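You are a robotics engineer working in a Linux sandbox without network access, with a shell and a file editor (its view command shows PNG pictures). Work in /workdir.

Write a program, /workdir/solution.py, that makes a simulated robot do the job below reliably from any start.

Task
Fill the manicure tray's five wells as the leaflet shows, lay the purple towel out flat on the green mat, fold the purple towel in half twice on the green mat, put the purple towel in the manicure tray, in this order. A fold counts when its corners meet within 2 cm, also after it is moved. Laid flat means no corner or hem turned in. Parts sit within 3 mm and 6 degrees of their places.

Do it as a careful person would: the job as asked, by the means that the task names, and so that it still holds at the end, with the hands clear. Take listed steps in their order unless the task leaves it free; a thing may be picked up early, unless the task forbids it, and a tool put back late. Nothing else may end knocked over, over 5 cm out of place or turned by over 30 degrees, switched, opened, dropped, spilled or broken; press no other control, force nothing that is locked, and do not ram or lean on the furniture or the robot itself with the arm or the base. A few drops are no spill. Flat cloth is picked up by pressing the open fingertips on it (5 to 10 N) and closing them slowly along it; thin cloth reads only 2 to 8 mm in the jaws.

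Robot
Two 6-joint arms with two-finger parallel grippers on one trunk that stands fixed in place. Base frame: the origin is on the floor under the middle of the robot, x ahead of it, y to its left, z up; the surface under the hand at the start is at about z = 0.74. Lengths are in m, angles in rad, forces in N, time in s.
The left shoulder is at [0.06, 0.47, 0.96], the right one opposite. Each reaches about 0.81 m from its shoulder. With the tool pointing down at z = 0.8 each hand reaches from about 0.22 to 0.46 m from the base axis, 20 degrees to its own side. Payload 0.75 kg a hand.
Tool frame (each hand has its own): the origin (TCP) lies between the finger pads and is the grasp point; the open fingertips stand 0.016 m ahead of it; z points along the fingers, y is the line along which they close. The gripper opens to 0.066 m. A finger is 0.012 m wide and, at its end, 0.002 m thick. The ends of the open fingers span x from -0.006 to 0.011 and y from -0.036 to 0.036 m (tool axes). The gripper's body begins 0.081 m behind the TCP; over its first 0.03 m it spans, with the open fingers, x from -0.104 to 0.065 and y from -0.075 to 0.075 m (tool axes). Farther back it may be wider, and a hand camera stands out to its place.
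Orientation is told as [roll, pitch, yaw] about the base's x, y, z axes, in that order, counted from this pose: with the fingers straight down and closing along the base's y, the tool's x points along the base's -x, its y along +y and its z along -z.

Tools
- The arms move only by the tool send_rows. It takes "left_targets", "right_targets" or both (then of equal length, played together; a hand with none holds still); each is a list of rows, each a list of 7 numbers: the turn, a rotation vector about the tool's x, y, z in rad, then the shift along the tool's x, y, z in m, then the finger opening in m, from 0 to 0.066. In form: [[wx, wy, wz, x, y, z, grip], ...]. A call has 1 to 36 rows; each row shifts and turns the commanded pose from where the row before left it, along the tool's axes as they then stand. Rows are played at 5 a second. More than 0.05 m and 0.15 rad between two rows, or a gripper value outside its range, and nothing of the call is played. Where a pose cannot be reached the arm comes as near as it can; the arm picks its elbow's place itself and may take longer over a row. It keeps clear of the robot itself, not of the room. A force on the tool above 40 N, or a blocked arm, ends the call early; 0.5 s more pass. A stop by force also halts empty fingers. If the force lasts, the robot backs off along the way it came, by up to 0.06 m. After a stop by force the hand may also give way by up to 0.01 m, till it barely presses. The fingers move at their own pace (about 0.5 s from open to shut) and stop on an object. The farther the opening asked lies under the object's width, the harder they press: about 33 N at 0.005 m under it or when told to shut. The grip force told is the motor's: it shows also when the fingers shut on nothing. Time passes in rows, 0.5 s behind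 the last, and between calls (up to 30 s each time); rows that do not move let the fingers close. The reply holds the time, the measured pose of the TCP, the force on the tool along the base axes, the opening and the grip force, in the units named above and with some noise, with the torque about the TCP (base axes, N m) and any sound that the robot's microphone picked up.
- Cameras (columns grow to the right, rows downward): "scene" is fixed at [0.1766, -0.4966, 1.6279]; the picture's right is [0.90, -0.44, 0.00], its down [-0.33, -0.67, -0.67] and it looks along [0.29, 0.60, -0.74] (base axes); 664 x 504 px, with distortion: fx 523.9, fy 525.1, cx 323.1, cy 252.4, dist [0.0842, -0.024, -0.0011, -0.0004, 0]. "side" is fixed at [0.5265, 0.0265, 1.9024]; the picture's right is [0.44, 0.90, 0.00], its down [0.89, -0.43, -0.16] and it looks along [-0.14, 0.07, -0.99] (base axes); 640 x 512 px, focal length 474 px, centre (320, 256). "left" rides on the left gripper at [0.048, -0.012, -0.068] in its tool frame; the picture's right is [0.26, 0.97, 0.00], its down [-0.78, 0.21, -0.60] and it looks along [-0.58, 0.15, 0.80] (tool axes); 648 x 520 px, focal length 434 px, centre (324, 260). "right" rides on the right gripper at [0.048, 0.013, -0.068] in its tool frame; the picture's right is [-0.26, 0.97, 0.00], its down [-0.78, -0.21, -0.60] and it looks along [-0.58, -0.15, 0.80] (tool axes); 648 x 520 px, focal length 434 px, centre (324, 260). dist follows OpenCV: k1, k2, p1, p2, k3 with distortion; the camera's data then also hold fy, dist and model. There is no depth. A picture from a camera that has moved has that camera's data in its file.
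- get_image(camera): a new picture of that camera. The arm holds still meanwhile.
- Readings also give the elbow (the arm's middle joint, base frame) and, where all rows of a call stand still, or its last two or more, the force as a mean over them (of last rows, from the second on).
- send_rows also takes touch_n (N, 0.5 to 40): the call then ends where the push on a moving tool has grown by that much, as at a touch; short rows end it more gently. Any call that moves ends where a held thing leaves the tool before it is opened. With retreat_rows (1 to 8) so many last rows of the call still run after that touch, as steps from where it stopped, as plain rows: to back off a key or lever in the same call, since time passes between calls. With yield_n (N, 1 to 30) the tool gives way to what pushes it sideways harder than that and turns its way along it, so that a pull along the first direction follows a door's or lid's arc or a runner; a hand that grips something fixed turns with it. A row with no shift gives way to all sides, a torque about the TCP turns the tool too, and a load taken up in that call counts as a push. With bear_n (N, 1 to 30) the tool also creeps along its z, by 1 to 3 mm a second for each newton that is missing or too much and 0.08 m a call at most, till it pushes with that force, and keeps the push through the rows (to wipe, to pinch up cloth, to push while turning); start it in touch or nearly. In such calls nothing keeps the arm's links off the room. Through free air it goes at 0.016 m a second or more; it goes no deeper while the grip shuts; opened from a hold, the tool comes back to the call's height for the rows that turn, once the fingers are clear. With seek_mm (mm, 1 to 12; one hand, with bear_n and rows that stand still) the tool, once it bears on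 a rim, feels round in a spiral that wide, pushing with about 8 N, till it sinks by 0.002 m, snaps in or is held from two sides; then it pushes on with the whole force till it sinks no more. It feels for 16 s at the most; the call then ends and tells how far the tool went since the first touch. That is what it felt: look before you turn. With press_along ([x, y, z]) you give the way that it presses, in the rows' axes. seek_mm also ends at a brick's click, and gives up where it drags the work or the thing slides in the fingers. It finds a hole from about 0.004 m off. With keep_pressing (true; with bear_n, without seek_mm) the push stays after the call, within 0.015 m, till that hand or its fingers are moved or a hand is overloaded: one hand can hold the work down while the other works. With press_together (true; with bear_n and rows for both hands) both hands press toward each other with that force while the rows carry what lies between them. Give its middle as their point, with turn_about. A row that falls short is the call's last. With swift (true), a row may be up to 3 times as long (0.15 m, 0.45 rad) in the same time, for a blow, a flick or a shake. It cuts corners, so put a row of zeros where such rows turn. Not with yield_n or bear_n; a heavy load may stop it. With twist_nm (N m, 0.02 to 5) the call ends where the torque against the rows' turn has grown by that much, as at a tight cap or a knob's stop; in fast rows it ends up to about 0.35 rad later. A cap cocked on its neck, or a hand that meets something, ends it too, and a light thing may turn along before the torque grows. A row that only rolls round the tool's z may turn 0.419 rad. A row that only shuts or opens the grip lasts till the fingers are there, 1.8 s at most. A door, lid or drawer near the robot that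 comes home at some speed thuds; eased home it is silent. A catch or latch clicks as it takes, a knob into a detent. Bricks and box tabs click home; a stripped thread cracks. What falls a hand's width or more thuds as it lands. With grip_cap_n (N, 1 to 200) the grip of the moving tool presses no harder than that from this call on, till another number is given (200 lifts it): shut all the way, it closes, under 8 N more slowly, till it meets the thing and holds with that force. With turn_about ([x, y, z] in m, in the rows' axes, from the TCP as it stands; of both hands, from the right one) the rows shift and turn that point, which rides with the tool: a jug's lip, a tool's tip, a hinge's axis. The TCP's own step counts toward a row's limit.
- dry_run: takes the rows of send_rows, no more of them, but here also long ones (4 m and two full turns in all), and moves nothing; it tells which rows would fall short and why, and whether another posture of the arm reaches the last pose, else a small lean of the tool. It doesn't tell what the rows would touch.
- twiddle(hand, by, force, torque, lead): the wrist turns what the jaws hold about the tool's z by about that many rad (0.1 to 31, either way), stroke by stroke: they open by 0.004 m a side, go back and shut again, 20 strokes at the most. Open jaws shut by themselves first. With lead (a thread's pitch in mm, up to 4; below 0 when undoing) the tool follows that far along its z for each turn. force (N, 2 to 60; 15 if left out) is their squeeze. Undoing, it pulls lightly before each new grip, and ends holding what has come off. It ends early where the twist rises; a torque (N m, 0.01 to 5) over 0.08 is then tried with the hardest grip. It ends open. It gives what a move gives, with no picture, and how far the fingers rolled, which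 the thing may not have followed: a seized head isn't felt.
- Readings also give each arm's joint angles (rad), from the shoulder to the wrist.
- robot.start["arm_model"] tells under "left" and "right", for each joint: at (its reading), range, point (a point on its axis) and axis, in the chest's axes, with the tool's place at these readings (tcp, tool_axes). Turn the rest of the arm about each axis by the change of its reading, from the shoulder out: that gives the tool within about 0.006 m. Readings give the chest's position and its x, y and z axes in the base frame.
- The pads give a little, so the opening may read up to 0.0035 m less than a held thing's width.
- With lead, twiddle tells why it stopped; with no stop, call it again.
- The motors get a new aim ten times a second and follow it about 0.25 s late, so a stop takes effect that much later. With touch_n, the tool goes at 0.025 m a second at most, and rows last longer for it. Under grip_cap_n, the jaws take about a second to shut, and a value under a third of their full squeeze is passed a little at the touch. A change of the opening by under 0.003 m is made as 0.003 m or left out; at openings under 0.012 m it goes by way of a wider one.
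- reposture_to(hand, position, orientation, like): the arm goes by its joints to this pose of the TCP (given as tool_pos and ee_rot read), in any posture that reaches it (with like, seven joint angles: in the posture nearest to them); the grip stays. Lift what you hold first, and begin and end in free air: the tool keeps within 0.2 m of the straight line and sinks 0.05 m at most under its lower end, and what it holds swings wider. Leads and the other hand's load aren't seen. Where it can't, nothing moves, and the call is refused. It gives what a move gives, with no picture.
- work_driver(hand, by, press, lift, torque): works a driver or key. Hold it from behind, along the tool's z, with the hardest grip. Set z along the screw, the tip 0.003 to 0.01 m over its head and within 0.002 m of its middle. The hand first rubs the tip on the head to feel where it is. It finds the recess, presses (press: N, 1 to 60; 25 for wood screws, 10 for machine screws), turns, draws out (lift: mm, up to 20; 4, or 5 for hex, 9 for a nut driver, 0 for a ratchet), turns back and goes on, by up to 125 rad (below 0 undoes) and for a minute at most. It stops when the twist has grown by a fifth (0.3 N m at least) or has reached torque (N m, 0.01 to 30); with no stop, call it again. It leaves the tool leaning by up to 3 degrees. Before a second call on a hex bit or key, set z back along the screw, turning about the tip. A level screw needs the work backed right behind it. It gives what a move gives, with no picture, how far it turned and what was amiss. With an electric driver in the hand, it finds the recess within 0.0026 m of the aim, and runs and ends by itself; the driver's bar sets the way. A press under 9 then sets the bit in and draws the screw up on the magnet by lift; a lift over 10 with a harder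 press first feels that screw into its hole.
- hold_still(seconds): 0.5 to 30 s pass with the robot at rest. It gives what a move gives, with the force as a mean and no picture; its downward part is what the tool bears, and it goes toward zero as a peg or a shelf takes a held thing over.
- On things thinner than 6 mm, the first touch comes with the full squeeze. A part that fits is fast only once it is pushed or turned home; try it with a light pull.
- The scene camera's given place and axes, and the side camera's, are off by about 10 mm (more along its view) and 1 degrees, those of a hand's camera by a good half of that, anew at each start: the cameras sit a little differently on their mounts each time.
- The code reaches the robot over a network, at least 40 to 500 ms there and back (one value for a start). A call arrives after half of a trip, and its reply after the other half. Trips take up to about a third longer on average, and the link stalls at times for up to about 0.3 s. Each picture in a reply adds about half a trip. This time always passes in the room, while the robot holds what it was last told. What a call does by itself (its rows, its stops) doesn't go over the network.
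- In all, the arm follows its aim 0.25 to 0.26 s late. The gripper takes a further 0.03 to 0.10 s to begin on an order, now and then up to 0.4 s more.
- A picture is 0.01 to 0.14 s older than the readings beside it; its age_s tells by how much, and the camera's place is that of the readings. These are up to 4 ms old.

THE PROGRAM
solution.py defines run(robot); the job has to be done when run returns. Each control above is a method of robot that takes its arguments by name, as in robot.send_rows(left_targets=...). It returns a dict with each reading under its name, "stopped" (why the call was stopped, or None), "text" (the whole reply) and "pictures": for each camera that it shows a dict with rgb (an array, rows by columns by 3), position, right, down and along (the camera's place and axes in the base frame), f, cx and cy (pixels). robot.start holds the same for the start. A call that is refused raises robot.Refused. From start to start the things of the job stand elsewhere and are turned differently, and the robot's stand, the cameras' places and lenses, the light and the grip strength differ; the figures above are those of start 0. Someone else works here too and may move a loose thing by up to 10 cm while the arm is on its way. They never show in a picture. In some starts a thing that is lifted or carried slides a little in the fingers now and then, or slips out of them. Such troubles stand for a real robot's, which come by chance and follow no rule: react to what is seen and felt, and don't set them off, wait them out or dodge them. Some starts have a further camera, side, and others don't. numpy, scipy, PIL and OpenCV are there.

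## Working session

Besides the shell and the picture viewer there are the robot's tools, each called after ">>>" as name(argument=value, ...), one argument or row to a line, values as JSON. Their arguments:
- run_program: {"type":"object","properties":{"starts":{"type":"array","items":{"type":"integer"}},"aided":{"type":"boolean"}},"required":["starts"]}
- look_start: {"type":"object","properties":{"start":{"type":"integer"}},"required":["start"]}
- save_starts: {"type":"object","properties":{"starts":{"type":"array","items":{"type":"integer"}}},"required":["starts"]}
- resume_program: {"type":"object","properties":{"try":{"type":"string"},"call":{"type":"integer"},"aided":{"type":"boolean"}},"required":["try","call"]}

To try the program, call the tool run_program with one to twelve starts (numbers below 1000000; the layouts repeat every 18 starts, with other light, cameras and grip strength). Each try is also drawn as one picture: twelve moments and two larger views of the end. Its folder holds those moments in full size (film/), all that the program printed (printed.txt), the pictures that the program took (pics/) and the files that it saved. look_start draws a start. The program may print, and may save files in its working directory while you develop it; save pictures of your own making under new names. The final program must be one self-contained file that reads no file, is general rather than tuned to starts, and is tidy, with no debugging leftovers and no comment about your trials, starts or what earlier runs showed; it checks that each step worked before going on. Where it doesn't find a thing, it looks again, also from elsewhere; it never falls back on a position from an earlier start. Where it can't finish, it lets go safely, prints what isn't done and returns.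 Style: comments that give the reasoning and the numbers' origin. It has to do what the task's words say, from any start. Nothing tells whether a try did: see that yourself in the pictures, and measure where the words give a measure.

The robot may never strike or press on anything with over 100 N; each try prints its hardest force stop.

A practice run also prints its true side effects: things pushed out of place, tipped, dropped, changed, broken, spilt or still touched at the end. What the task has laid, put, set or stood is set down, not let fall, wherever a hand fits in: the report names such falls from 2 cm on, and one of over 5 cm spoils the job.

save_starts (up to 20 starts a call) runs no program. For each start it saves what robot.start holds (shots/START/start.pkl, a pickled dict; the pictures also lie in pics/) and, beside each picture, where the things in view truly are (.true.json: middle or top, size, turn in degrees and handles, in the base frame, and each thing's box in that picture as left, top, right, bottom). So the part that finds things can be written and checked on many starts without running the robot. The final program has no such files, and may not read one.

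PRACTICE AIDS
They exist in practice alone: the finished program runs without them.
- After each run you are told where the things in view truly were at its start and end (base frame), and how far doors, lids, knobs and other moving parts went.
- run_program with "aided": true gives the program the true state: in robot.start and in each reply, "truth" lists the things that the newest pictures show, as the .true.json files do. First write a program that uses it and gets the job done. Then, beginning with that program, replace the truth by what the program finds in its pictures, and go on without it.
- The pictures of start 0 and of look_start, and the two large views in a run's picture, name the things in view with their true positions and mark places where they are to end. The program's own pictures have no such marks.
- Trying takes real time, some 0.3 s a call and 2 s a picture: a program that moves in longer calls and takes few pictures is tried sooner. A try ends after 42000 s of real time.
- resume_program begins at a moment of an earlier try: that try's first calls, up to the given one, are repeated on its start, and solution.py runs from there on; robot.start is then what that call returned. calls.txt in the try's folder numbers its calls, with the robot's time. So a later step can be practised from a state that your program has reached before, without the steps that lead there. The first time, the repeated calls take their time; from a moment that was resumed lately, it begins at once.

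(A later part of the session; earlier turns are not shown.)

```bash
cd /workdir && cat src/i_towel.py
```

```text
# ======================================================================================
# Steps 2 to 4: the towel
# ======================================================================================

INWARD = {side: np.array([0.0, MIRROR[side]]) for side in SHOULDER}   # from each hand towards the other
ATTEMPTS = 14    # cloth never falls the same way twice, so a poor fold is undone and made anew
MEET = 0.0185    # the 2 cm within which the corners have to meet, less the error of measuring
NEAREST = 0.23   # cloth that hangs nearer than this would touch the robot's plinth


def round_about(point, radius):
    return point[:2] + radius * circle(12)


def axes_of(corners):
    """The directions away from the robot and to the left, of corners that run anticlockwise from the near right."""
    along = unit(corners[2] + corners[3] - corners[0] - corners[1])
    return -left_of(along), along


class Towel:
    """Lays the towel out, folds it twice and puts it in the tray."""

    def __init__(self, bench):
        self.bench, self.rig, self.hands = bench, bench.rig, Hands(bench)
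        self.last_seen = bench.mat.p if bench.heap is None else bench.heap.data.mean(axis=0)
        self.open_ground = np.array([max(bench.mat.p[0] - 0.085, 0.43), 0.0])   # both hands reach it, and the edge is far
        bench.heap = None

    def run(self):
        for _ in range(ATTEMPTS):
            try:
                self.put_down()
                strip = self.fold_lengthwise(self.lay_flat())
                self.stow(*self.even_out(self.fold_across(strip)))
                return
            except Setback as setback:
                print(f"towel: {setback}")
        raise Failure("the towel could not be folded neatly and put in the tray")

    def put_down(self):
        """Lower whatever is held to the mat and let go of it."""
        hands = self.hands
        empty = [side for side in SHOULDER if side not in hands.holding or self.rig.width(side) < NO_CLOTH]
        if empty:
            hands.let_go({side: np.zeros(2) for side in empty})
            self.bench.travel({side: self.bench.hub(side) for side in empty})
        if hands.holding:
            nips = {side: np.maximum(hands.nip(side), [0, -1, MAT_Z + 0.36]) for side in hands.holding}
            middle = np.mean(list(nips.values()), axis=0)
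            self.last_seen = np.array([self.bench.mat.p[0] - 0.04, 0.03, middle[2]])
            spots = {side: self.last_seen + 0.9 * (nip - middle) for side, nip in nips.items()}
            hands.carry({side: [nips[side], spot, at_height(spot, MAT_Z + 0.04)] for side, spot in spots.items()})
            hands.let_go({side: np.zeros(2) for side in spots})

    def see(self, spots, distance=0.4, z=MAT_Z + LAYER / 2):
        """The towel's footprint, looked for among the spots first, with all its rim seen twice if may be."""
        views = []
        for _ in range(4):
            views += self.hands.glance(spots, views, distance)
            try:
                shape = Footprint(views, z)
            except Setback:
                views = self.bench.sweep()
                shape = Footprint(views, z)
            spots = shape.rim()
            if np.min(sum(view.shows(view.project(at_height(spots, z))) for view in views)) >= 2:
                break
        self.last_seen = shape.middle
        return shape

    def see_end(self, point, radius, z=MAT_Z + LAYER / 2):
        """The footprint round a point where the towel lies while a hand holds up the rest of it."""
        views = []
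        for _ in range(2):
            views += self.hands.glance(round_about(point, radius), views, 0.28)
        return Footprint(views, z)

    # ---- laying out ----

    def lay_flat(self):
        """Drape the towel by a long hem until it is seen to lie flat on the mat. Returns its corners."""
        shape, drapes = self.see(round_about(self.last_seen, 0.17)), 0
        for _ in range(8):
            if self.lies_flat(shape):
                return shape.quad()
            hem = self.free_hem(shape) if shape.area > 0.7 * TOWEL.prod() and drapes < 3 else None
            if hem is None:
                shape, drapes = self.open_out(shape), 0
                hem = self.free_hem(shape)
            if hem is not None:
                shape, drapes = self.spread(*hem), drapes + 1
        raise Setback("it would not lie flat")

    def lies_flat(self, shape):
        """A turned-in hem makes a side short, and a turned-in corner leaves the place bare where the hems meet."""
        corners = shape.quad()
        sides = norm(corners - np.roll(corners, -1, axis=0))
        return (shape.area > 0.96 * TOWEL.prod() and np.all(np.abs(sides - np.tile(TOWEL, 2)) < 0.012)
                and cdist(corners, shape.outline).min(axis=1).max() < 0.012
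                and np.all(np.abs(self.bench.mat.inner(at_height(corners, 0.0))[:, :2]) < LANDMARKS["mat"][:2] / 2)
                and all(plan is not NO_PINCH for plan in self.ridge_plans(corners).values()))

    def free_hem(self, shape):
        """(pinch plans, span, face) for the best long hem that lies free from corner to corner, or None."""
        best = (np.inf, None)
        for right, left in itertools.permutations([corner for corner in shape.corners() if corner[2] < 2.4], 2):
            length = norm(left[0] - right[0])
            if left[0][1] - right[0][1] < 0.12 or not TOWEL[1] - 0.07 < length < TOWEL[1] + 0.025:
                continue
            share = shape.hem_share(right[0], left[0])
            # Lifted by this hem, the side that is up now faces the way in which the cloth lies from it.
            face = 0.0 if (shape.middle - right[0]) @ left_of(left[0] - right[0]) < 0 else np.pi
            # The far edge of a towel that lies double is a fold and no hem.
            if share > 0.6 and (face == 0 or shape.area > 0.7 * TOWEL.prod()):
                plans = {side: self.hands.pinch_plan(side, *corner[:2], slack=0.7, ending=face)
                         for side, corner in (("left", left), ("right", right))}
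                cost = (0.3 * sum(plan.cost for plan in plans.values()) - 2 * share + 20 * abs(length - TOWEL[1])
                        + max(left[2], 1.9) + max(right[2], 1.9) + 0.1 * face)
                if cost < best[0]:
                    best = (cost, (plans, min(length, TOWEL[1]) - 0.024, face))
        return best[1]

    def spread(self, plans, span, face):
        """Lift the towel by the ends of a long hem and drape it over the mat."""
        mat = self.bench.mat.p
        far = min(mat[0] + TOWEL[0] / 2, 0.685)   # the right arm reaches no corner beyond that
        middle = np.array([far - TOWEL[0] / 2, mat[1] - 0.01])
        self.hands.pinch(plans)
        self.drape(span, TOWEL[0] - HELD, [far - 0.022, middle[1]], {side: face for side in SHOULDER})
        self.hands.let_go({side: unit([1.0, 0.0] - 0.5 * INWARD[side]) for side in SHOULDER})
        return self.see(middle + 0.75 * TOWEL * circle(4), 0.45)

    def drape(self, span, drop, end, faces):
        """Hang the cloth, `drop` long, between the hands and draw it over the table's front edge up to `end`.

        The edge strokes it smooth, and its free parts trail towards the robot.
        """
        def carry(*stops, **options):
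            self.hands.carry({side: [at_height([x, end[1]] - INWARD[side] * (span - slack) / 2, MAT_Z + z)
                                     for x, z, slack in stops] for side in SHOULDER},
                             faces, {side: 0.55 * INWARD[side] for side in SHOULDER}, **options)

        front = self.bench.mat.p[0] + TABLE_FRONT
        before = max(front - 0.03, NEAREST)
        slack = max(0.02, span - norm(self.hands.nip("left") - self.hands.nip("right")))
        carry((front + 0.15, 0.2, slack), (front + 0.13, drop + 0.07, 0.02))
        carry((before, drop + 0.05, 0.0), rest=2)
        self.hands.spy("stretched", SHOULDER)
        shares = np.array([0.2, 0.4, 0.6, 0.75, 0.88])
        radii = drop - 0.05 + shares * (end[0] - front - drop + 0.05)
        carry((before, drop - 0.05, 0.0), *zip(front + radii * np.sin(shares * np.pi / 2), radii * np.cos(shares * np.pi / 2),
                                               0 * shares), (end[0], 0.02, 0.0), step=0.018)
        self.hands.spy("draped", SHOULDER)

    def open_out(self, shape):
        """Turn a heap into two overlapping triangles, the upper one with a free long hem.

        However the towel is held, its lowest point is a corner; and held by a corner, its
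        lowest point is the opposite one. Draped by those two, it folds along its diagonal.
        """
        hands = self.hands
        grips = [(side, hands.pinch_plan(side, point, inward, 2, slack=1.2), angle)
                 for point, inward, angle in shape.corners() for side in SHOULDER]
        if not grips:
            raise Setback("no place to take hold of it was found")
        side, plan, _ = min(grips, key=lambda grip: grip[1].cost + abs(grip[2] - 1.6) + np.random.uniform(0, 0.3))
        hands.pinch({side: plan})
        if norm(shape.middle - self.bench.tray.p[:2]) < 0.2:   # straight up, so as not to drag it over the bottles
            hands.carry({side: [at_height(shape.middle, MAT_Z + z) for z in (0.17, 0.4)]})
        for _ in range(6):
            length = self.hang(side)
            self.take_lowest_corner(side, length)
            if length > norm(TOWEL) - 0.05:
                break
            hands.carry({side: [at_height(hands.nip(side)[:2] - 0.25 * length * INWARD[side], MAT_Z + 0.04)]},
                        leans={side: 0.5 * INWARD[side]})
            hands.let_go({side: -INWARD[side]})
            side = OTHER[side]
        else:
            raise Setback("it would not hang by one corner")
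        drop = TOWEL.prod() / norm(TOWEL)
        end = np.array([self.bench.mat.p[0] + 0.06, 0.04])
        self.drape(length - HELD - 0.025, drop, end, self.facing_each_other())
        hands.let_go({side: -INWARD[side] for side in SHOULDER})
        return self.see(end + [[0, -0.25], [0, 0.25], [-drop, -0.1], [-drop, 0.1]], 0.45)

    def facing_each_other(self):
        """Faces that put a finger of each holding hand, whichever needs less of the wrist, towards the other hand."""
        return {side: -np.copysign(np.pi / 2, offset) for side, offset in self.hands.holding.items()}

    def hang(self, side):
        """Let the towel hang free from one hand, and see with the other how far down it reaches."""
        hands, bench, other = self.hands, self.bench, OTHER[side]
        top = at_height(self.open_ground - 0.03 * INWARD[side], MAT_Z + norm(TOWEL) + 0.05)
        bench.travel({other: bench.hub(other)})
        hands.carry({side: [top + (hands.nip(side) - top) * [0.7, 0.7, 0.55], top]}, self.facing_each_other(), step=0.03)
        views = []
        for x, y in ((0.27, 0.36), (0.5, 0.3)):
            post = np.array([x, y * MIRROR[side], TRAVEL_Z])
            bench.travel({other: hands.pose_at(other, post, heading(top - post), 0.55 * unit((top - post)[:2]))}, rest=1)
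            views.append(self.rig.look(other))
        views += bench.fixed_views()
        column = Grid(top - 0.14, top + 0.14, 0.008).xy.reshape(-1, 2)
        points = np.vstack([at_height(column, z) for z in np.arange(MAT_Z + 0.01, top[2] - 0.15, 0.008)])
        points = points[painted_share(views, [view.paint("purple") for view in views], points) > 0.9]
        if not len(points):
            raise Setback("it is not seen to hang from the hand")
        # The very tip is too thin and dark to show.
        return min(self.rig.tool(side).outer(NIP)[2] - points[:, 2].min() + 0.015, norm(TOWEL) - HELD)

    def take_lowest_corner(self, side, length):
        """Trail the hanging towel so that its lowest corner comes to lie flat, and pinch that with the other hand."""
        hands, way, spot = self.hands, INWARD[side], self.open_ground
        stops = ((0.09, length), (-0.03, length - 0.05), (-0.12, length - 0.11), (-0.45 * length, 0.55 * length))
        hands.carry({side: [at_height(spot + y * way, MAT_Z + z) for y, z in stops]}, self.facing_each_other(),
                    {side: 0.4 * way}, step=0.022)
        corners = [corner for corner in self.see_end(spot, 0.1).corners()
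                   if norm(corner[0] - spot) < 0.2 and corner[0][0] > self.bench.mat.p[0] + TABLE_FRONT + 0.04]
        if not corners:
            raise Setback("its lowest corner is not to be seen")
        point, inward, _ = max(corners, key=lambda corner: norm(corner[0] - hands.nip(side)[:2]) - 0.03 * max(corner[2], 1.8))
        hands.pinch({OTHER[side]: hands.pinch_plan(OTHER[side], point, inward, slack=1.2)})

    # ---- folding ----

    def ridge_plans(self, corners):
        """Pinches just inside the middles of the short hems."""
        away, along = axes_of(corners)
        middles = {"right": corners[:2].mean(axis=0), "left": corners[2:].mean(axis=0)}
        return {side: self.hands.ridge_plan(side, middle + MIRROR[side] * (0.02 * along - 0.001 * away), away)
                for side, middle in middles.items()}

    def fold_lengthwise(self, corners):
        """Lift the towel by its middle line, so that it hangs double, and lay it down so. Returns the strip."""
        def carry(stops, lean, **options):
            hands.carry({side: [at_height([max(x, NEAREST), end[1]] - INWARD[side] * span / 2, MAT_Z + z) for x, z in stops]
                         for side in SHOULDER}, {side: 0.0 for side in SHOULDER},
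                        {side: 0.3 * INWARD[side] + [lean, 0.0] for side in SHOULDER}, **options)

        hands, mat = self.hands, self.bench.mat.p
        end = np.array([max(mat[0] - 0.025, 0.46), mat[1] + 0.015])
        hands.pinch(self.ridge_plans(corners))
        span = norm(hands.nip("left") - hands.nip("right")) - 0.003
        carry([(corners[:, 0].mean(), 0.16), (end[0] - 0.24, 0.175)], 0.0, step=0.02, rest=2)
        hands.spy("hung", SHOULDER)
        # The hems touch down on a shallow slope, so that both of them trail and neither is tucked under.
        carry([(end[0] - 0.21, 0.135), (end[0] - 0.13, 0.1), (end[0] - 0.06, 0.06), (end[0], 0.02)], -0.5, step=0.012)
        hands.let_go({side: np.array([1.0, 0.0]) for side in SHOULDER})
        strip = self.see(end + [[-0.14, -0.2], [0, -0.2], [0, 0.2], [-0.14, 0.2]], 0.36, MAT_Z + 1.5 * LAYER)
        return strip.oblong(TOWEL * [0.5, 1], 0.025)   # the pinches leave bulges in the fold

    def fold_across(self, corners):
        """Bring the strip's left end over onto its right one. Returns the packet."""
        def carry(*stops):
            for x, share, z, lean in stops:
                hands.carry({side: [at_height(end + x * away + share * length * along, MAT_Z + z)]},
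                            {side: heading(-along)}, {side: lean * along}, step=0.014)

        hands, side = self.hands, "left"
        away, along = axes_of(corners)
        hands.pinch({side: hands.pinch_plan(side, corners[3] + 0.053 * away, -along, 2, 0.1)})
        inset = 0.052 * away + 0.054 * along
        end = corners[0] + inset
        length = norm(end - hands.nip(side)[:2])
        carry((0, 0.93, 0.06, 0.3), (0.003, 0.8, 0.09, 0.6), (0.01, 0.6, 0.12, 0.6), (0.015, 0.45, 0.15, 0.5),
              (0.015, 0.33, 0.165, 0.4))
        hands.spy("high", [side])
        end = self.see_end(corners[0] + 0.03 * (away + along), 0.06, MAT_Z + 2 * LAYER).corner_near(corners[0], away, along)
        end = end + inset
        self.bench.travel({OTHER[side]: self.bench.hub(OTHER[side])})
        carry((0.012, 0.17, 0.13, 0.2), (0.006, 0.06, 0.08, 0), (0, 0.015, 0.05, 0))
        hands.settle({side: at_height(end, MAT_Z + 0.024)})
        hands.let_go({side: -along})
        return self.see_packet(end + 0.025 * away + 0.05 * along)

    def see_packet(self, middle):
        """The corners of the twice folded towel's outline. A layer that has slipped away shows in it."""
        return self.see(round_about(middle, 0.12), 0.28, MAT_Z + 2 * LAYER).oblong(TOWEL / 2, 0.012)

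    def loose_corners(self, side, corners):
        """Where the towel's own four corners lie, near the first corner of the packet's outline."""
        bench, views = self.bench, []
        point, inward = bench.ground(corners[0]) + UP * 3 * LAYER, unit(corners[2] - corners[0])
        for tool in self.hands.close_posts(side, point, inward):
            bench.travel({side: tool, OTHER[side]: bench.hub(OTHER[side])}, MAT_Z + 0.14, rest=1)
            views.append(self.rig.look(side))
        bench.register(views)
        found = find_corners(views, Pose(point, turn_z(heading(axes_of(corners)[0]))))
        if len(found) < 3:
            raise Setback("its corners cannot be made out")
        # The bottom corner mostly lies hidden this far behind the next, which may be either of the two that look lowest.
        return np.vstack([found[:, :2], found[np.argsort(found[:, 2])[:2], :2] + 0.007 * inward])

    # ---- putting away ----

    def berth(self, size):
        """Where in the tray the packet's loose corners are to lie, and the direction of its diagonal from there."""
        tray = self.bench.tray
        middle = tray.outer(at_height(np.mean(COMPARTMENT, axis=0), 0.0))[:2]
        diagonal = tray.R[:2, :2] @ size
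        diagonal *= np.sign(diagonal @ outward("left", middle)[:2])   # so the hand ends at the nearer corner
        return middle - diagonal / 2, unit(diagonal)

    def lift_packet(self, corners, loose, height):
        """Lift the packet by its four loose corners, which keeps them together, until it hangs."""
        way, middle = unit(corners[2] - corners[0]), loose.mean(axis=0)
        corner = middle + way * ((loose - middle) @ way).min()
        self.hands.pinch({"left": self.hands.pinch_plan("left", corner + 0.01 * way, way, 4, 0.25)})
        self.swing_packet(corner, way, [(0.105, 0.12)], step=0.018)
        # Half way up, a layer that was missed still lies where it was. One that drops out later takes 1 to 2 mm with it.
        width, bared = self.rig.width("left"), at_height(round_about(corner + 0.04 * way, 0.008), MAT_Z + LAYER)
        for view in self.hands.glance(round_about(corner + 0.04 * way, 0.05), [], 0.28):
            if painted_share([view], [view.paint("purple")], bared, 1).mean() > 0.5:
                raise Setback("its bottom layer was left behind")
        self.swing_packet(corner, way, [(0.175, 0.2), (0.235, 0.265), (0.235, height)], step=0.018)
        if self.rig.width("left") < width - 0.001:
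            raise Setback("one of its layers has slipped out of the fingers")

    def swing_packet(self, corner, way, stops, lean=0.0, **options):
        """Carry the held corners through stops that are given as distance from a place along a way, and height."""
        self.hands.carry({"left": [at_height(corner + ahead * way, MAT_Z + z) for ahead, z in stops]},
                         {"left": heading(way)}, {"left": lean * way}, **options)

    def lay_packet(self, corner, way):
        """Trail the hanging packet down so that its loose corners come to lie at a place. Returns it, those first."""
        self.swing_packet(corner, way, [(0.22, 0.22), (0.175, 0.18), (0.115, 0.125), (0.06, 0.068)], 0.5, step=0.012)
        self.hands.settle({"left": self.bench.ground(corner + 0.034 * way) + UP * 0.018})
        self.hands.let_go({"left": -0.6 * way})
        corners = self.see_packet(corner + 0.125 * way)
        return np.roll(corners, -np.argmin(corners @ way), axis=0)

    def even_out(self, corners):
        """See that the corners meet. Where they nearly do, hanging the packet by them draws its layers into line."""
        for lifts_left in (2, 1, 0):
            loose = self.loose_corners("right", corners)
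            if pdist(loose).max() < MEET:
                return corners, loose
            if pdist(loose).max() > MEET + 0.005 * lifts_left:
                break
            goal, way = corners[0] + [0.0, 0.05], unit(corners[2] - corners[0])
            self.lift_packet(corners, loose, 0.27)
            self.swing_packet(goal, way, [(0.22, 0.27)], step=0.02, rest=3)
            corners = self.lay_packet(goal, way)
        raise Setback("its corners do not meet")

    def stow(self, corners, loose):
        bench = self.bench
        if not bench.tray_in_place(self.hands.glance(round_about(bench.tray.p, 0.16), [], 0.4)):
            bench.sweep()
            bench.places = {part: bench.tray @ part.well for part in PARTS}
        goal, way = self.berth(np.array(axes_of(corners)) @ (corners[2] - corners[0]))
        self.lift_packet(corners, loose, 0.36)   # so it hangs clear of the bottles
        self.swing_packet(goal, way, [(0.22, 0.36)], step=0.02, rest=3)
        if not bench.tray_in_place([self.rig.look("left")] + bench.fixed_views()):
            raise Setback("the tray is no longer where it was")
        corners = self.lay_packet(goal, way)
        if box_distance(bench.tray.inner(at_height(corners, 0.0))[:, :2], *COMPARTMENT).max() > 0.015:
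            raise Setback("it hangs over the tray's brim")
        if pdist(self.loose_corners("left", corners)).max() > MEET:
            raise Setback("its corners have come apart in the tray")
```

```bash
cd /workdir && cat src/h_cloth.py
```

```text
# ======================================================================================
# Seeing and holding cloth
# ======================================================================================

TOWEL = np.array([0.293, 0.396])             # width and length, measured on the flat towel
LAYER = 0.006                                # the height that each loose layer of it takes up
NIP = np.array([FINGER_MIDDLE, 0.0, TIP])    # where cloth leaves the jaws, in the tool's frame
BITE = 0.03                                  # how far inside a hem the inner fingertip comes down
HELD = 0.012                                 # most of that slides out again; this much stays in the jaws
NO_CLOTH = 0.0012                            # one layer reads 2.4 mm or more, empty jaws under 0.5 mm
RIDGE = 0.036                                # the breadth of cloth that is gathered into a ridge

# A way to take hold: what speaks against it, the line along which the jaws close, their opening,
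# and the tool's poses with open and with shut jaws.
Pinch = collections.namedtuple("Pinch", "cost across opening wide shut")
NO_PINCH = Pinch(np.inf, *[None] * 4)


def crossing(point, way, other_point, other_way):
    return point + way * ((other_point - point) @ left_of(other_way)) / (way @ left_of(other_way))


def colour_steps(view, start, end, z, offsets):
    """How sharply the colour changes across each of some parallel lines (NaN where a line is not seen).

    The lines lie 1 mm apart, at `offsets` to the left of start-end. The weave averages out along them.
    """
    lines = np.linspace(start, end, 16)[:, None] + offsets[:, None] * left_of(unit(end - start))
    pixels = view.project(at_height(lines, z))
    profile = np.log(sample(view.rgb, pixels) + 0.02).mean(axis=0)
    steps = np.abs(ndimage.correlate1d(profile, [-0.5, -0.5, 0, 0.5, 0.5], axis=0, mode="nearest")).max(axis=1)
    return np.where(view.shows(pixels).all(axis=0), steps, np.nan)


def wedge_scores(view, patch):
    """For each cell of a level patch, how plainly two hems start there that run about along its rows and columns."""
    pixels = view.project(patch)
    image = np.log(sample(view.rgb, pixels) + 0.02).astype(np.float32)
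    size, starts = image.shape[:2], []
    for angle in np.r_[-30:31:6, 60:121:6]:
        turned = cv2.getRotationMatrix2D((size[0] / 2, size[1] / 2), float(angle), 1)
        rows = cv2.blur(cv2.warpAffine(image, turned, size, borderMode=cv2.BORDER_REPLICATE), (7, 1))
        steps = np.abs(ndimage.gaussian_filter1d(rows, 1.0, axis=0, order=1)).max(axis=2)
        # Only the crests of narrow steps count, since the shading on a curved layer is broad. The weave gives 0.003.
        edges = np.maximum(ndimage.white_tophat(steps, size=(9, 1)) - 0.003, 0)
        edges = ndimage.maximum_filter1d(edges * (steps > 0.99 * ndimage.maximum_filter1d(steps, 3, axis=0)), 3, axis=0)
        edges /= edges + 0.008   # so a faint hem on cloth counts nearly as much as a plain one on the mat
        ahead, behind = (np.min([np.roll(edges, -cell, axis=1) for cell in cells], axis=0)
                         for cells in ((2, 7, 12, 17), (-6, -10)))
        starts.append(cv2.warpAffine(ahead - behind, turned, size, flags=cv2.WARP_INVERSE_MAP | cv2.INTER_LINEAR))
    cloth = ndimage.gaussian_filter(sample(view.paint("purple").view(np.uint8), pixels), 1.0) > 0.5
    cloth, shown = ndimage.binary_fill_holes(cloth), view.shows(pixels)
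    wedges = np.reshape(starts, (2, -1, *size)).max(axis=1).min(axis=0).clip(0) * (grown(cloth, 4) & shrunk(shown, 4))
    # A corner that barely peeps out has no hems to speak of, but it leaves less than half of a small disc purple.
    share = cv2.filter2D(cloth.astype(np.float32), -1, disc(6) / disc(6).sum())
    tips = 7 * (0.48 - share) * (cloth & shrunk(shown, 8) & (share > 0.15))
    return np.maximum(wedges, ndimage.maximum_filter(tips, 3))


def find_corners(views, frame):
    """The corners of stacked layers near a frame's origin, whose hems run about along its x and y axes."""
    grid = Grid((-0.04, -0.04), (0.07, 0.07), 0.0005)
    heights = np.arange(MAT_Z + 0.001 - frame.p[2], 0.022, 0.0015)
    places = np.vstack([at_height(grid.xy[4:-30:2, 4:-30:2].reshape(-1, 2), z) for z in heights])
    eyes, scores = [frame.inner(view.pose.p) for view in views], []
    for view, eye in zip(views, eyes):
        wedges = ndimage.gaussian_filter(wedge_scores(view, frame.outer(at_height(grid.xy, 0.0))), 1.0)
        scores.append(sample(wedges, grid.cells(eye + (places - eye) * eye[2] / (eye[2] - places[:, 2:]))))
    scores, found = np.array(scores), []
    while True:
        joint = [0.4, 0.6] @ np.sort(scores, axis=0)[:2]   # a corner must show in all views, or plainly in all but one
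        if joint.max() < 0.24:                             # wrinkles, and hems that only seem to cross, stay below this
            break
        found.append(places[joint.argmax()])
        offsets = places - found[-1]
        scores[:, norm(offsets * [1, 1, 0.8]) < 0.005] = 0
        for ray, score in zip(found[-1] - eyes, scores):
            aside = (offsets - ray * offsets[:, 2:] / ray[2])[:, :2]
            # What lies on the same ray is accounted for now, and what lies under this layer cannot be seen.
            score[(norm(aside) < 0.003) | ((aside.min(axis=1) > -0.001) & (offsets[:, 2] < -LAYER))] = 0
    return frame.outer(np.reshape(found, (-1, 3)))


class Footprint:
    """The ground that the towel covers: the places that look purple in every view that shows them."""

    def __init__(self, views, z=MAT_Z + LAYER / 2):
        self.views, self.z, self.grid = views, z, Grid(*WORK_AREA, 0.002)
        masks = [ndimage.binary_fill_holes(view.paint("purple")) for view in views]
        purple = painted_share(views, masks, at_height(self.grid.xy, z), 1) > 0.8
        patches = blobs(grown(shrunk(grown(purple, 3), 4), 1), 1000)   # closes slits and drops slivers
        if not patches:
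            raise Setback("the towel is not to be seen there")
        self.mask = ndimage.binary_fill_holes(patches[0])
        self.area = self.mask.sum() * self.grid.cell ** 2
        self.middle = self.grid.xy[self.mask].mean(axis=0)
        self.outline = self.grid.points(outlines(self.mask, 1.0)[0][0])

    def rim(self):
        """Spots all round, a little outside the outline."""
        return self.grid.points(outlines(grown(self.mask, 5))[0][0][::12])

    def corners(self, reach=14):
        """The outline's pointed places as (point, direction into the cloth, angle), sharpest first."""
        ring = self.outline
        before, after = (unit(np.roll(ring, shift, axis=0) - ring) for shift in (reach, -reach))
        inward = unit(before + after)
        convex = self.covers(ring + 0.008 * inward)
        angles = np.where(convex, np.arccos(np.clip((before * after).sum(axis=1), -1, 1)), np.pi)
        peaks = np.flatnonzero((angles == ndimage.minimum_filter1d(angles, reach + 1, mode="wrap")) & (angles < 2.7))
        return [(ring[i], inward[i], angles[i]) for i in sorted(peaks, key=angles.__getitem__)]

    def corner_near(self, corner, *ways):
        """Where two sides of the outline meet that run from about `corner` in about these directions."""
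        for _ in range(3):
            sides = []
            for way in ways:
                along, aside = (self.outline - corner) @ way, (self.outline - corner) @ left_of(way)
                # The tip itself is left out, since it may be rounded or stand up.
                near = (along > 0.018) & (along < 0.07) & (np.abs(aside) < np.minimum(0.8 * along, 0.04))
                slope, start = np.polyfit(along[near], aside[near], 1) if near.sum() > 10 else (0.0, 0.0)
                sides += [corner + start * left_of(way), way + np.clip(slope, -0.4, 0.4) * left_of(way)]
            corner = crossing(*sides)
        return corner

    def quad(self):
        """The corners of a four-sided outline, anticlockwise from the near right one."""
        box = cv2.boxPoints(cv2.minAreaRect(self.outline.astype(np.float32))).astype(float)
        box = box[np.argsort([heading(corner - box.mean(axis=0)) for corner in box])]
        return np.array([self.corner_near(box[i], unit(box[i - 1] - box[i]), unit(box[i - 3] - box[i])) for i in range(4)])

    def oblong(self, size, play):
        """The corners, once the outline is found to be a rectangle of this size with no more than `play` sticking out."""
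        corners = self.quad()
        excess = np.sort(norm(corners - np.roll(corners, -1, axis=0))) - np.repeat(size, 2)
        # The bend of a fold may take up nearly 3 cm of a side.
        if excess.min() < -0.028 or max(excess.max(), np.abs(hull_gap(self.outline, corners)).max()) > play:
            raise Setback("it does not lie neatly folded")
        return corners

    def covers(self, points):
        return sample(self.mask.view(np.uint8), self.grid.cells(points)) > 0.5

    def hem_share(self, start, end):
        """Along how much (0 to 1) of the line between two points an edge is to be seen."""
        stops, offsets = np.linspace(start, end, 15)[1:-1], np.arange(-0.02, 0.02, 0.001)
        steps = np.array([[colour_steps(view, a, b, self.z + LAYER, offsets).max() for view in self.views]
                          for a, b in zip(stops, stops[1:])])
        # Plain cloth gives steps of 0.03, a hem 0.3 and more; a shadow's edge is in few of the views.
        return np.mean(2 * (steps > 0.1).sum(axis=1) > np.isfinite(steps).sum(axis=1))


class Hands:
    """Pinching, carrying and letting go of cloth. Places are those of the nip between the fingertips."""

    def __init__(self, bench):
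        self.bench, self.rig = bench, bench.rig
        self.holding = {}   # side -> the hand's yaw less the heading of the finger that came down on the cloth
        self.blanks = {side: self.rig.look(side) for side in SHOULDER}
        for view in self.blanks.values():   # these only tell what a camera would see past the open fingers
            view.hidden[:] = False
            self.rig.hide_fingers(view, OPEN)

    def nip(self, side):
        return self.rig.aim[side].outer(NIP)

    def lean(self, side):
        """The level vector towards which, and by whose length, the fingers are swung from straight down."""
        fingers = self.rig.aim[side].R[:, 2]
        return unit(fingers[:2]) * np.arccos(np.clip(-fingers[2], -1, 1))

    def yaw(self, side):
        """Where the hand's camera would face if the fingers were swung straight down."""
        swing = tool_axes(0.0, norm(self.lean(side)), heading(self.lean(side))) @ DOWN_POSE
        return heading(-swing.T @ self.rig.aim[side].R[:, 0])

    def pose_at(self, side, point, yaw, lean=(0.0, 0.0)):
        """The hand with its nip at a point, leaning as nearly as wanted as the arm's reach lets it."""
        way = outward(side, point)[:2]
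        most = min(1.5, 0.78 + 4 * max(0.0, point[2] - MAT_Z - 0.01))   # more, and the hand's body would touch down
        for share in (1.0, 0.8, 0.6, 0.4, 0.2, 0.0):
            for extra in np.arange(0, 1.6, 0.04):
                swing = np.multiply(lean, share * np.clip(1.3 - extra, 0, 1)) + extra * way
                R = tool_axes(yaw, min(norm(swing), most), heading(swing))
                tool = Pose(point - R @ NIP, R)
                if self.bench.allows(side, tool, 0.01):
                    # A lean that is merely wished for must not straighten the wrist or come near anything.
                    q = joints_for(side, tool)
                    if not share or (q[4] * np.cos(q[3]) > 0.3 and self.bench.gap(arm_points(side, tool), ground=False) > 0.015):
                        return tool
                    break
        raise Setback("the towel would have to go beyond the arm's reach")

    # ---- taking hold ----

    @staticmethod
    def astride(toe, across, R, opening, roll):
        """The tool with its outer fingertip at `toe`, rolled so that the inner one is the higher."""
        R = turn(-roll * at_height(left_of(across), 0.0)) @ R
        return Pose(toe + R[:, 1] * np.sign(R[:2, 1] @ across) * opening / 2 - R @ NIP, R)

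    def pinch_plan(self, side, edge, inward, layers=1, slack=0.5, ending=None):
        """The best way to pinch an edge of the cloth.

        The jaws close along `inward`, or up to `slack` radians off it. The inner fingertip pins the
        cloth and stays put; the outer one slides along the ground and turns the hem up. `ending` is
        the heading that the inner finger is to get later, for which the wrist must have room.
        """
        def fits(tool, width):
            return self.bench.allows(side, tool, 0.008) and self.bench.room(side, tool, width, ["tray"], touching=True) > 0.004

        bite, margin = BITE + 0.01 * min(layers - 1, 2), 0.006 + 0.002 * layers
        opening = bite + margin
        roll = 0.004 * (layers - 1) / opening   # pressed layers are 4 mm thick
        best = NO_PINCH
        for off in sorted(np.linspace(-slack, slack, 1 + 2 * int(np.ceil(slack / 0.13))), key=abs):
            across = towards(heading(inward) + off)
            pin = edge + inward * bite
            level = self.bench.ground([pin, pin - across * opening])[:, 2].max()
            bearing = heading(outward(side, pin)) - (0 if ending is None else wrap(ending - heading(inward)) / 2)
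            yaw = bearing + wrap(heading(across) + np.pi / 2 - bearing, np.pi)
            for lean in np.arange(0, 0.8, 0.06) * np.sign(towards(yaw) @ outward(side, pin)[:2]):
                cost = abs(off) + 0.6 * lean ** 2
                if cost >= best.cost:
                    break
                R = tool_axes(yaw, lean, yaw)
                wide = self.astride(at_height(pin - across * opening, level), across, R, opening, roll)
                shut = self.astride(at_height(pin, level + min(0.6 * roll * opening, 0.003)), across, R, 0.0, 1.5 * roll)
                if fits(wide, opening) and fits(shut, 0.0):
                    best = Pinch(cost, across, opening, wide, shut)
        return best

    def ridge_plan(self, side, point, across):
        """A plan like that for gathering a ridge at a point, with both fingertips on the cloth."""
        bearing = heading(outward(side, point))
        yaw = bearing + wrap(heading(across) + np.pi / 2 - bearing, np.pi)
        for lean in np.arange(0.3, 0.8, 0.06):
            R = tool_axes(yaw, lean, yaw)
            tool = Pose(self.bench.ground(point) - R @ NIP, R)
            if self.bench.allows(side, tool, 0.008):
                return Pinch(0.6 * lean ** 2, across, RIDGE, tool, tool)
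        return NO_PINCH

    def pinch(self, plans):
        """Carry out a pinch plan with each named hand, and lift the cloth a little."""
        rig = self.rig
        if any(plan is NO_PINCH for plan in plans.values()):
            raise Setback("that part of the towel is out of reach")
        _, across, openings, wide, shut = (dict(zip(plans, part)) for part in zip(*plans.values()))
        idle = {side: self.bench.hub(side) for side in SHOULDER.keys() - plans.keys() - self.holding.keys()}
        if idle:
            self.bench.travel(idle)
        self.bench.travel({side: tool.shifted(UP * 0.09) for side, tool in wide.items()}, TABLE_Z + 0.16, grips=openings)
        rig.creep({side: tool.shifted(UP * 0.03) for side, tool in wide.items()}, [0.5, 1.0])
        heights = self.press_down(wide, 0.03)
        self.spy("down", plans)
        rig.follow({side: [shut[side].shifted(UP * heights[side])] for side in plans}, 0.002,
                   grips={side: 0.0 for side in plans}, rest=3, grip_cap_n=200)
        self.holding.update({side: wrap(self.yaw(side) - heading(across[side])) for side in plans})
        self.spy("shut", plans)
        for side in plans:
            rig.trim[side][:] = 0
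        rig.follow({side: [shut[side].shifted(UP * 0.045)] for side in plans}, 0.012)
        self.spy("up", plans)
        self.check_hold()

    def press_down(self, tools, height):
        """Lower the hands step by step from a height above these poses until they press. Returns the last heights."""
        # An arm gives the more, the farther it reaches; so much too deep presses with about 10 N.
        gives = {side: np.interp(norm((tool.p - SHOULDER[side])[:2]), [0.3, 0.7], [0.002, 0.013]) for side, tool in tools.items()}
        heights, going = dict.fromkeys(tools, height), list(tools)
        while going:
            heights.update({side: max(heights[side] - 1.4 * gives[side], -gives[side]) for side in going})
            self.rig.follow({side: [tools[side].shifted(UP * heights[side])] for side in going}, 0.008)
            # Cloth that is thicker than was thought ends it early.
            going = [side for side in going if heights[side] > -gives[side] and self.rig.miss(side)[5] > -1.8 * gives[side]]
        return heights

    def check_hold(self):
        if any(self.rig.width(side) < NO_CLOTH for side in self.holding):
            raise Setback("the towel is not in the fingers")

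    def spy(self, tag, sides):
        pass

    # ---- carrying ----

    def carry(self, paths, faces=None, leans=None, step=0.025, rest=0):
        """Take the nips through their lists of points.

        On the way each hand swings evenly to its lean, and turns until the finger that came
        down on the cloth is on the side that `faces` gives as a heading.
        """
        poses = {}
        for side, path in paths.items():
            line = np.vstack([self.nip(side), path])
            shares = np.linspace(0, 1, 1 + len(path) * max(1, 8 // len(path)))[1:]
            points = np.array([np.interp(shares, np.linspace(0, 1, len(line)), axis) for axis in line.T]).T
            # Counted from the arm's own direction, the yaw never passes through the wrist's stop.
            first = last = wrap(self.yaw(side) - heading(outward(side, line[0])))
            if faces:
                last += wrap(faces[side] + self.holding[side] - heading(outward(side, line[-1])) - first)
            last = np.clip(last, -2.7, 2.7)
            lean, new_lean = self.lean(side), leans[side] if leans else 0.0
            poses[side] = [self.pose_at(side, point, heading(outward(side, point)) + first + share * (last - first),
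                                        lean + share * (new_lean - lean)) for point, share in zip(points, shares)]
        self.rig.follow(poses, step, rest=rest)
        self.check_hold()

    def settle(self, points):
        """Bring the nips the last few centimetres to their points, as exactly as may be."""
        for side in points:
            self.rig.retrim(side)
        self.rig.creep({side: self.pose_at(side, point, self.yaw(side), self.lean(side)) for side, point in points.items()},
                       [0.6, 1.0], 0.01)
        self.spy("laid", points)

    def let_go(self, backs):
        """Open the named hands and draw each away along its level direction, then up."""
        rig = self.rig
        rig.set_jaws({side: [min(OPEN, max(0.0, rig.width(side)) + 0.018)] for side in backs})
        for side in backs:
            self.holding.pop(side, None)
            rig.trim[side][5] = max(rig.trim[side][5], 0.0) + 0.008   # friction now works the other way
        self.spy("open", backs)
        rig.follow({side: [rig.aim[side].shifted(at_height(0.025 * back, z)) for z in (0.025, 0.09)]
                    for side, back in backs.items()}, 0.015)
        rig.set_jaws({side: [OPEN] for side in backs})

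    # ---- looking ----

    def glance(self, spots, views, distance):
        """One more registered view by each free hand, from where it best shows the spots least seen so far."""
        bench, spots = self.bench, at_height(spots, MAT_Z)
        need = 0.2 ** sum((view.shows(view.project(spots)) for view in views), np.zeros(len(spots)))
        free = [side for side in SHOULDER if side not in self.holding]
        free.sort(key=lambda side: norm(spots.mean(axis=0) - SHOULDER[side]))
        goals, lookers = {}, []
        for side in free:
            other = goals.get(OTHER[side], None if OTHER[side] in free else self.rig.aim[OTHER[side]])
            posts = (tool for tool in self._posts(side, spots, need / need.sum(), distance, views)
                     if other is None or bench.apart(side, tool, other) > 0.07)
            goals[side] = next(posts, None)
            lookers += [side] * bool(goals[side])
            goals[side] = goals[side] or bench.hub(side)
        bench.travel(goals, rest=1)
        fresh = [self.rig.look(side) for side in lookers]
        if fresh:
            bench.register(fresh)
        return fresh

    def close_posts(self, side, point, inward):
        """Three poses, well apart, from which a hand sees a corner of the cloth from near by and from outside."""
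        bench, posts = self.bench, []
        for offset, lean in itertools.product(np.arange(-2.4, 2.5, 0.4), (-0.25, 0.0, 0.3)):
            tools = (bench.viewpoint(side, point, heading(inward) + offset, distance, lean) for distance in (0.17, 0.2, 0.24, 0.3))
            for tool in itertools.islice(filter(None, tools), 1):
                ray = (tool @ self.rig.cal.mount[side]).p - point
                if bench.gap(np.linspace(point, point + ray, 20), ["tray"], ground=False) > 0.01:
                    posts.append((tool, unit(ray), 5 * norm(ray) + abs(unit(ray)[:2] @ inward + 0.45) - unit(ray)[2]))
        if len(posts) < 3:
            raise Setback("its corners cannot be looked at")
        best = min(itertools.combinations(posts, 3), key=lambda three: np.mean([cost for _, _, cost in three])
                   - min(0.45, *(norm(a[1] - b[1]) for a, b in itertools.combinations(three, 2))))
        return [tool for tool, _, _ in best]

    def _posts(self, side, spots, weights, distance, views):
        """Poses to look from, best first: steep, near, clear of the fingers, and soon got to."""
        blank, middle, posts = self.blanks[side], (spots.mean(axis=0) + weights @ spots) / 2, []
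        for yaw in heading(outward(side, middle)) + np.arange(-2.5, 2.6, 0.5):
            for lean, more in ((-0.2, 0.0), (0.15, 0.08), (0.45, 0.0), (0.5, 0.15)):
                tool = self.bench.viewpoint(side, middle, yaw, distance + more, lean)
                if tool is None or tool.p[1] * MIRROR[side] > -0.02:   # each hand keeps to its own side
                    continue
                camera = tool @ self.rig.cal.mount[side]
                if all(norm(camera.p - view.pose.p) > 0.25 * distance for view in views):
                    pixels, rays = blank.project(spots, camera), camera.p - spots
                    clear = np.all([blank.shows(pixels + [margin, 10], 20) for margin in (-15, 15)], axis=0)
                    worth = weights @ (clear * unit(rays)[:, 2] * np.sqrt(distance / norm(rays)))
                    posts.append((worth - 0.04 * norm(self.rig.aim[side].twist_to(tool)[:3]), tool))
        return [tool for _, tool in sorted(posts, key=lambda post: -post[0])]
```

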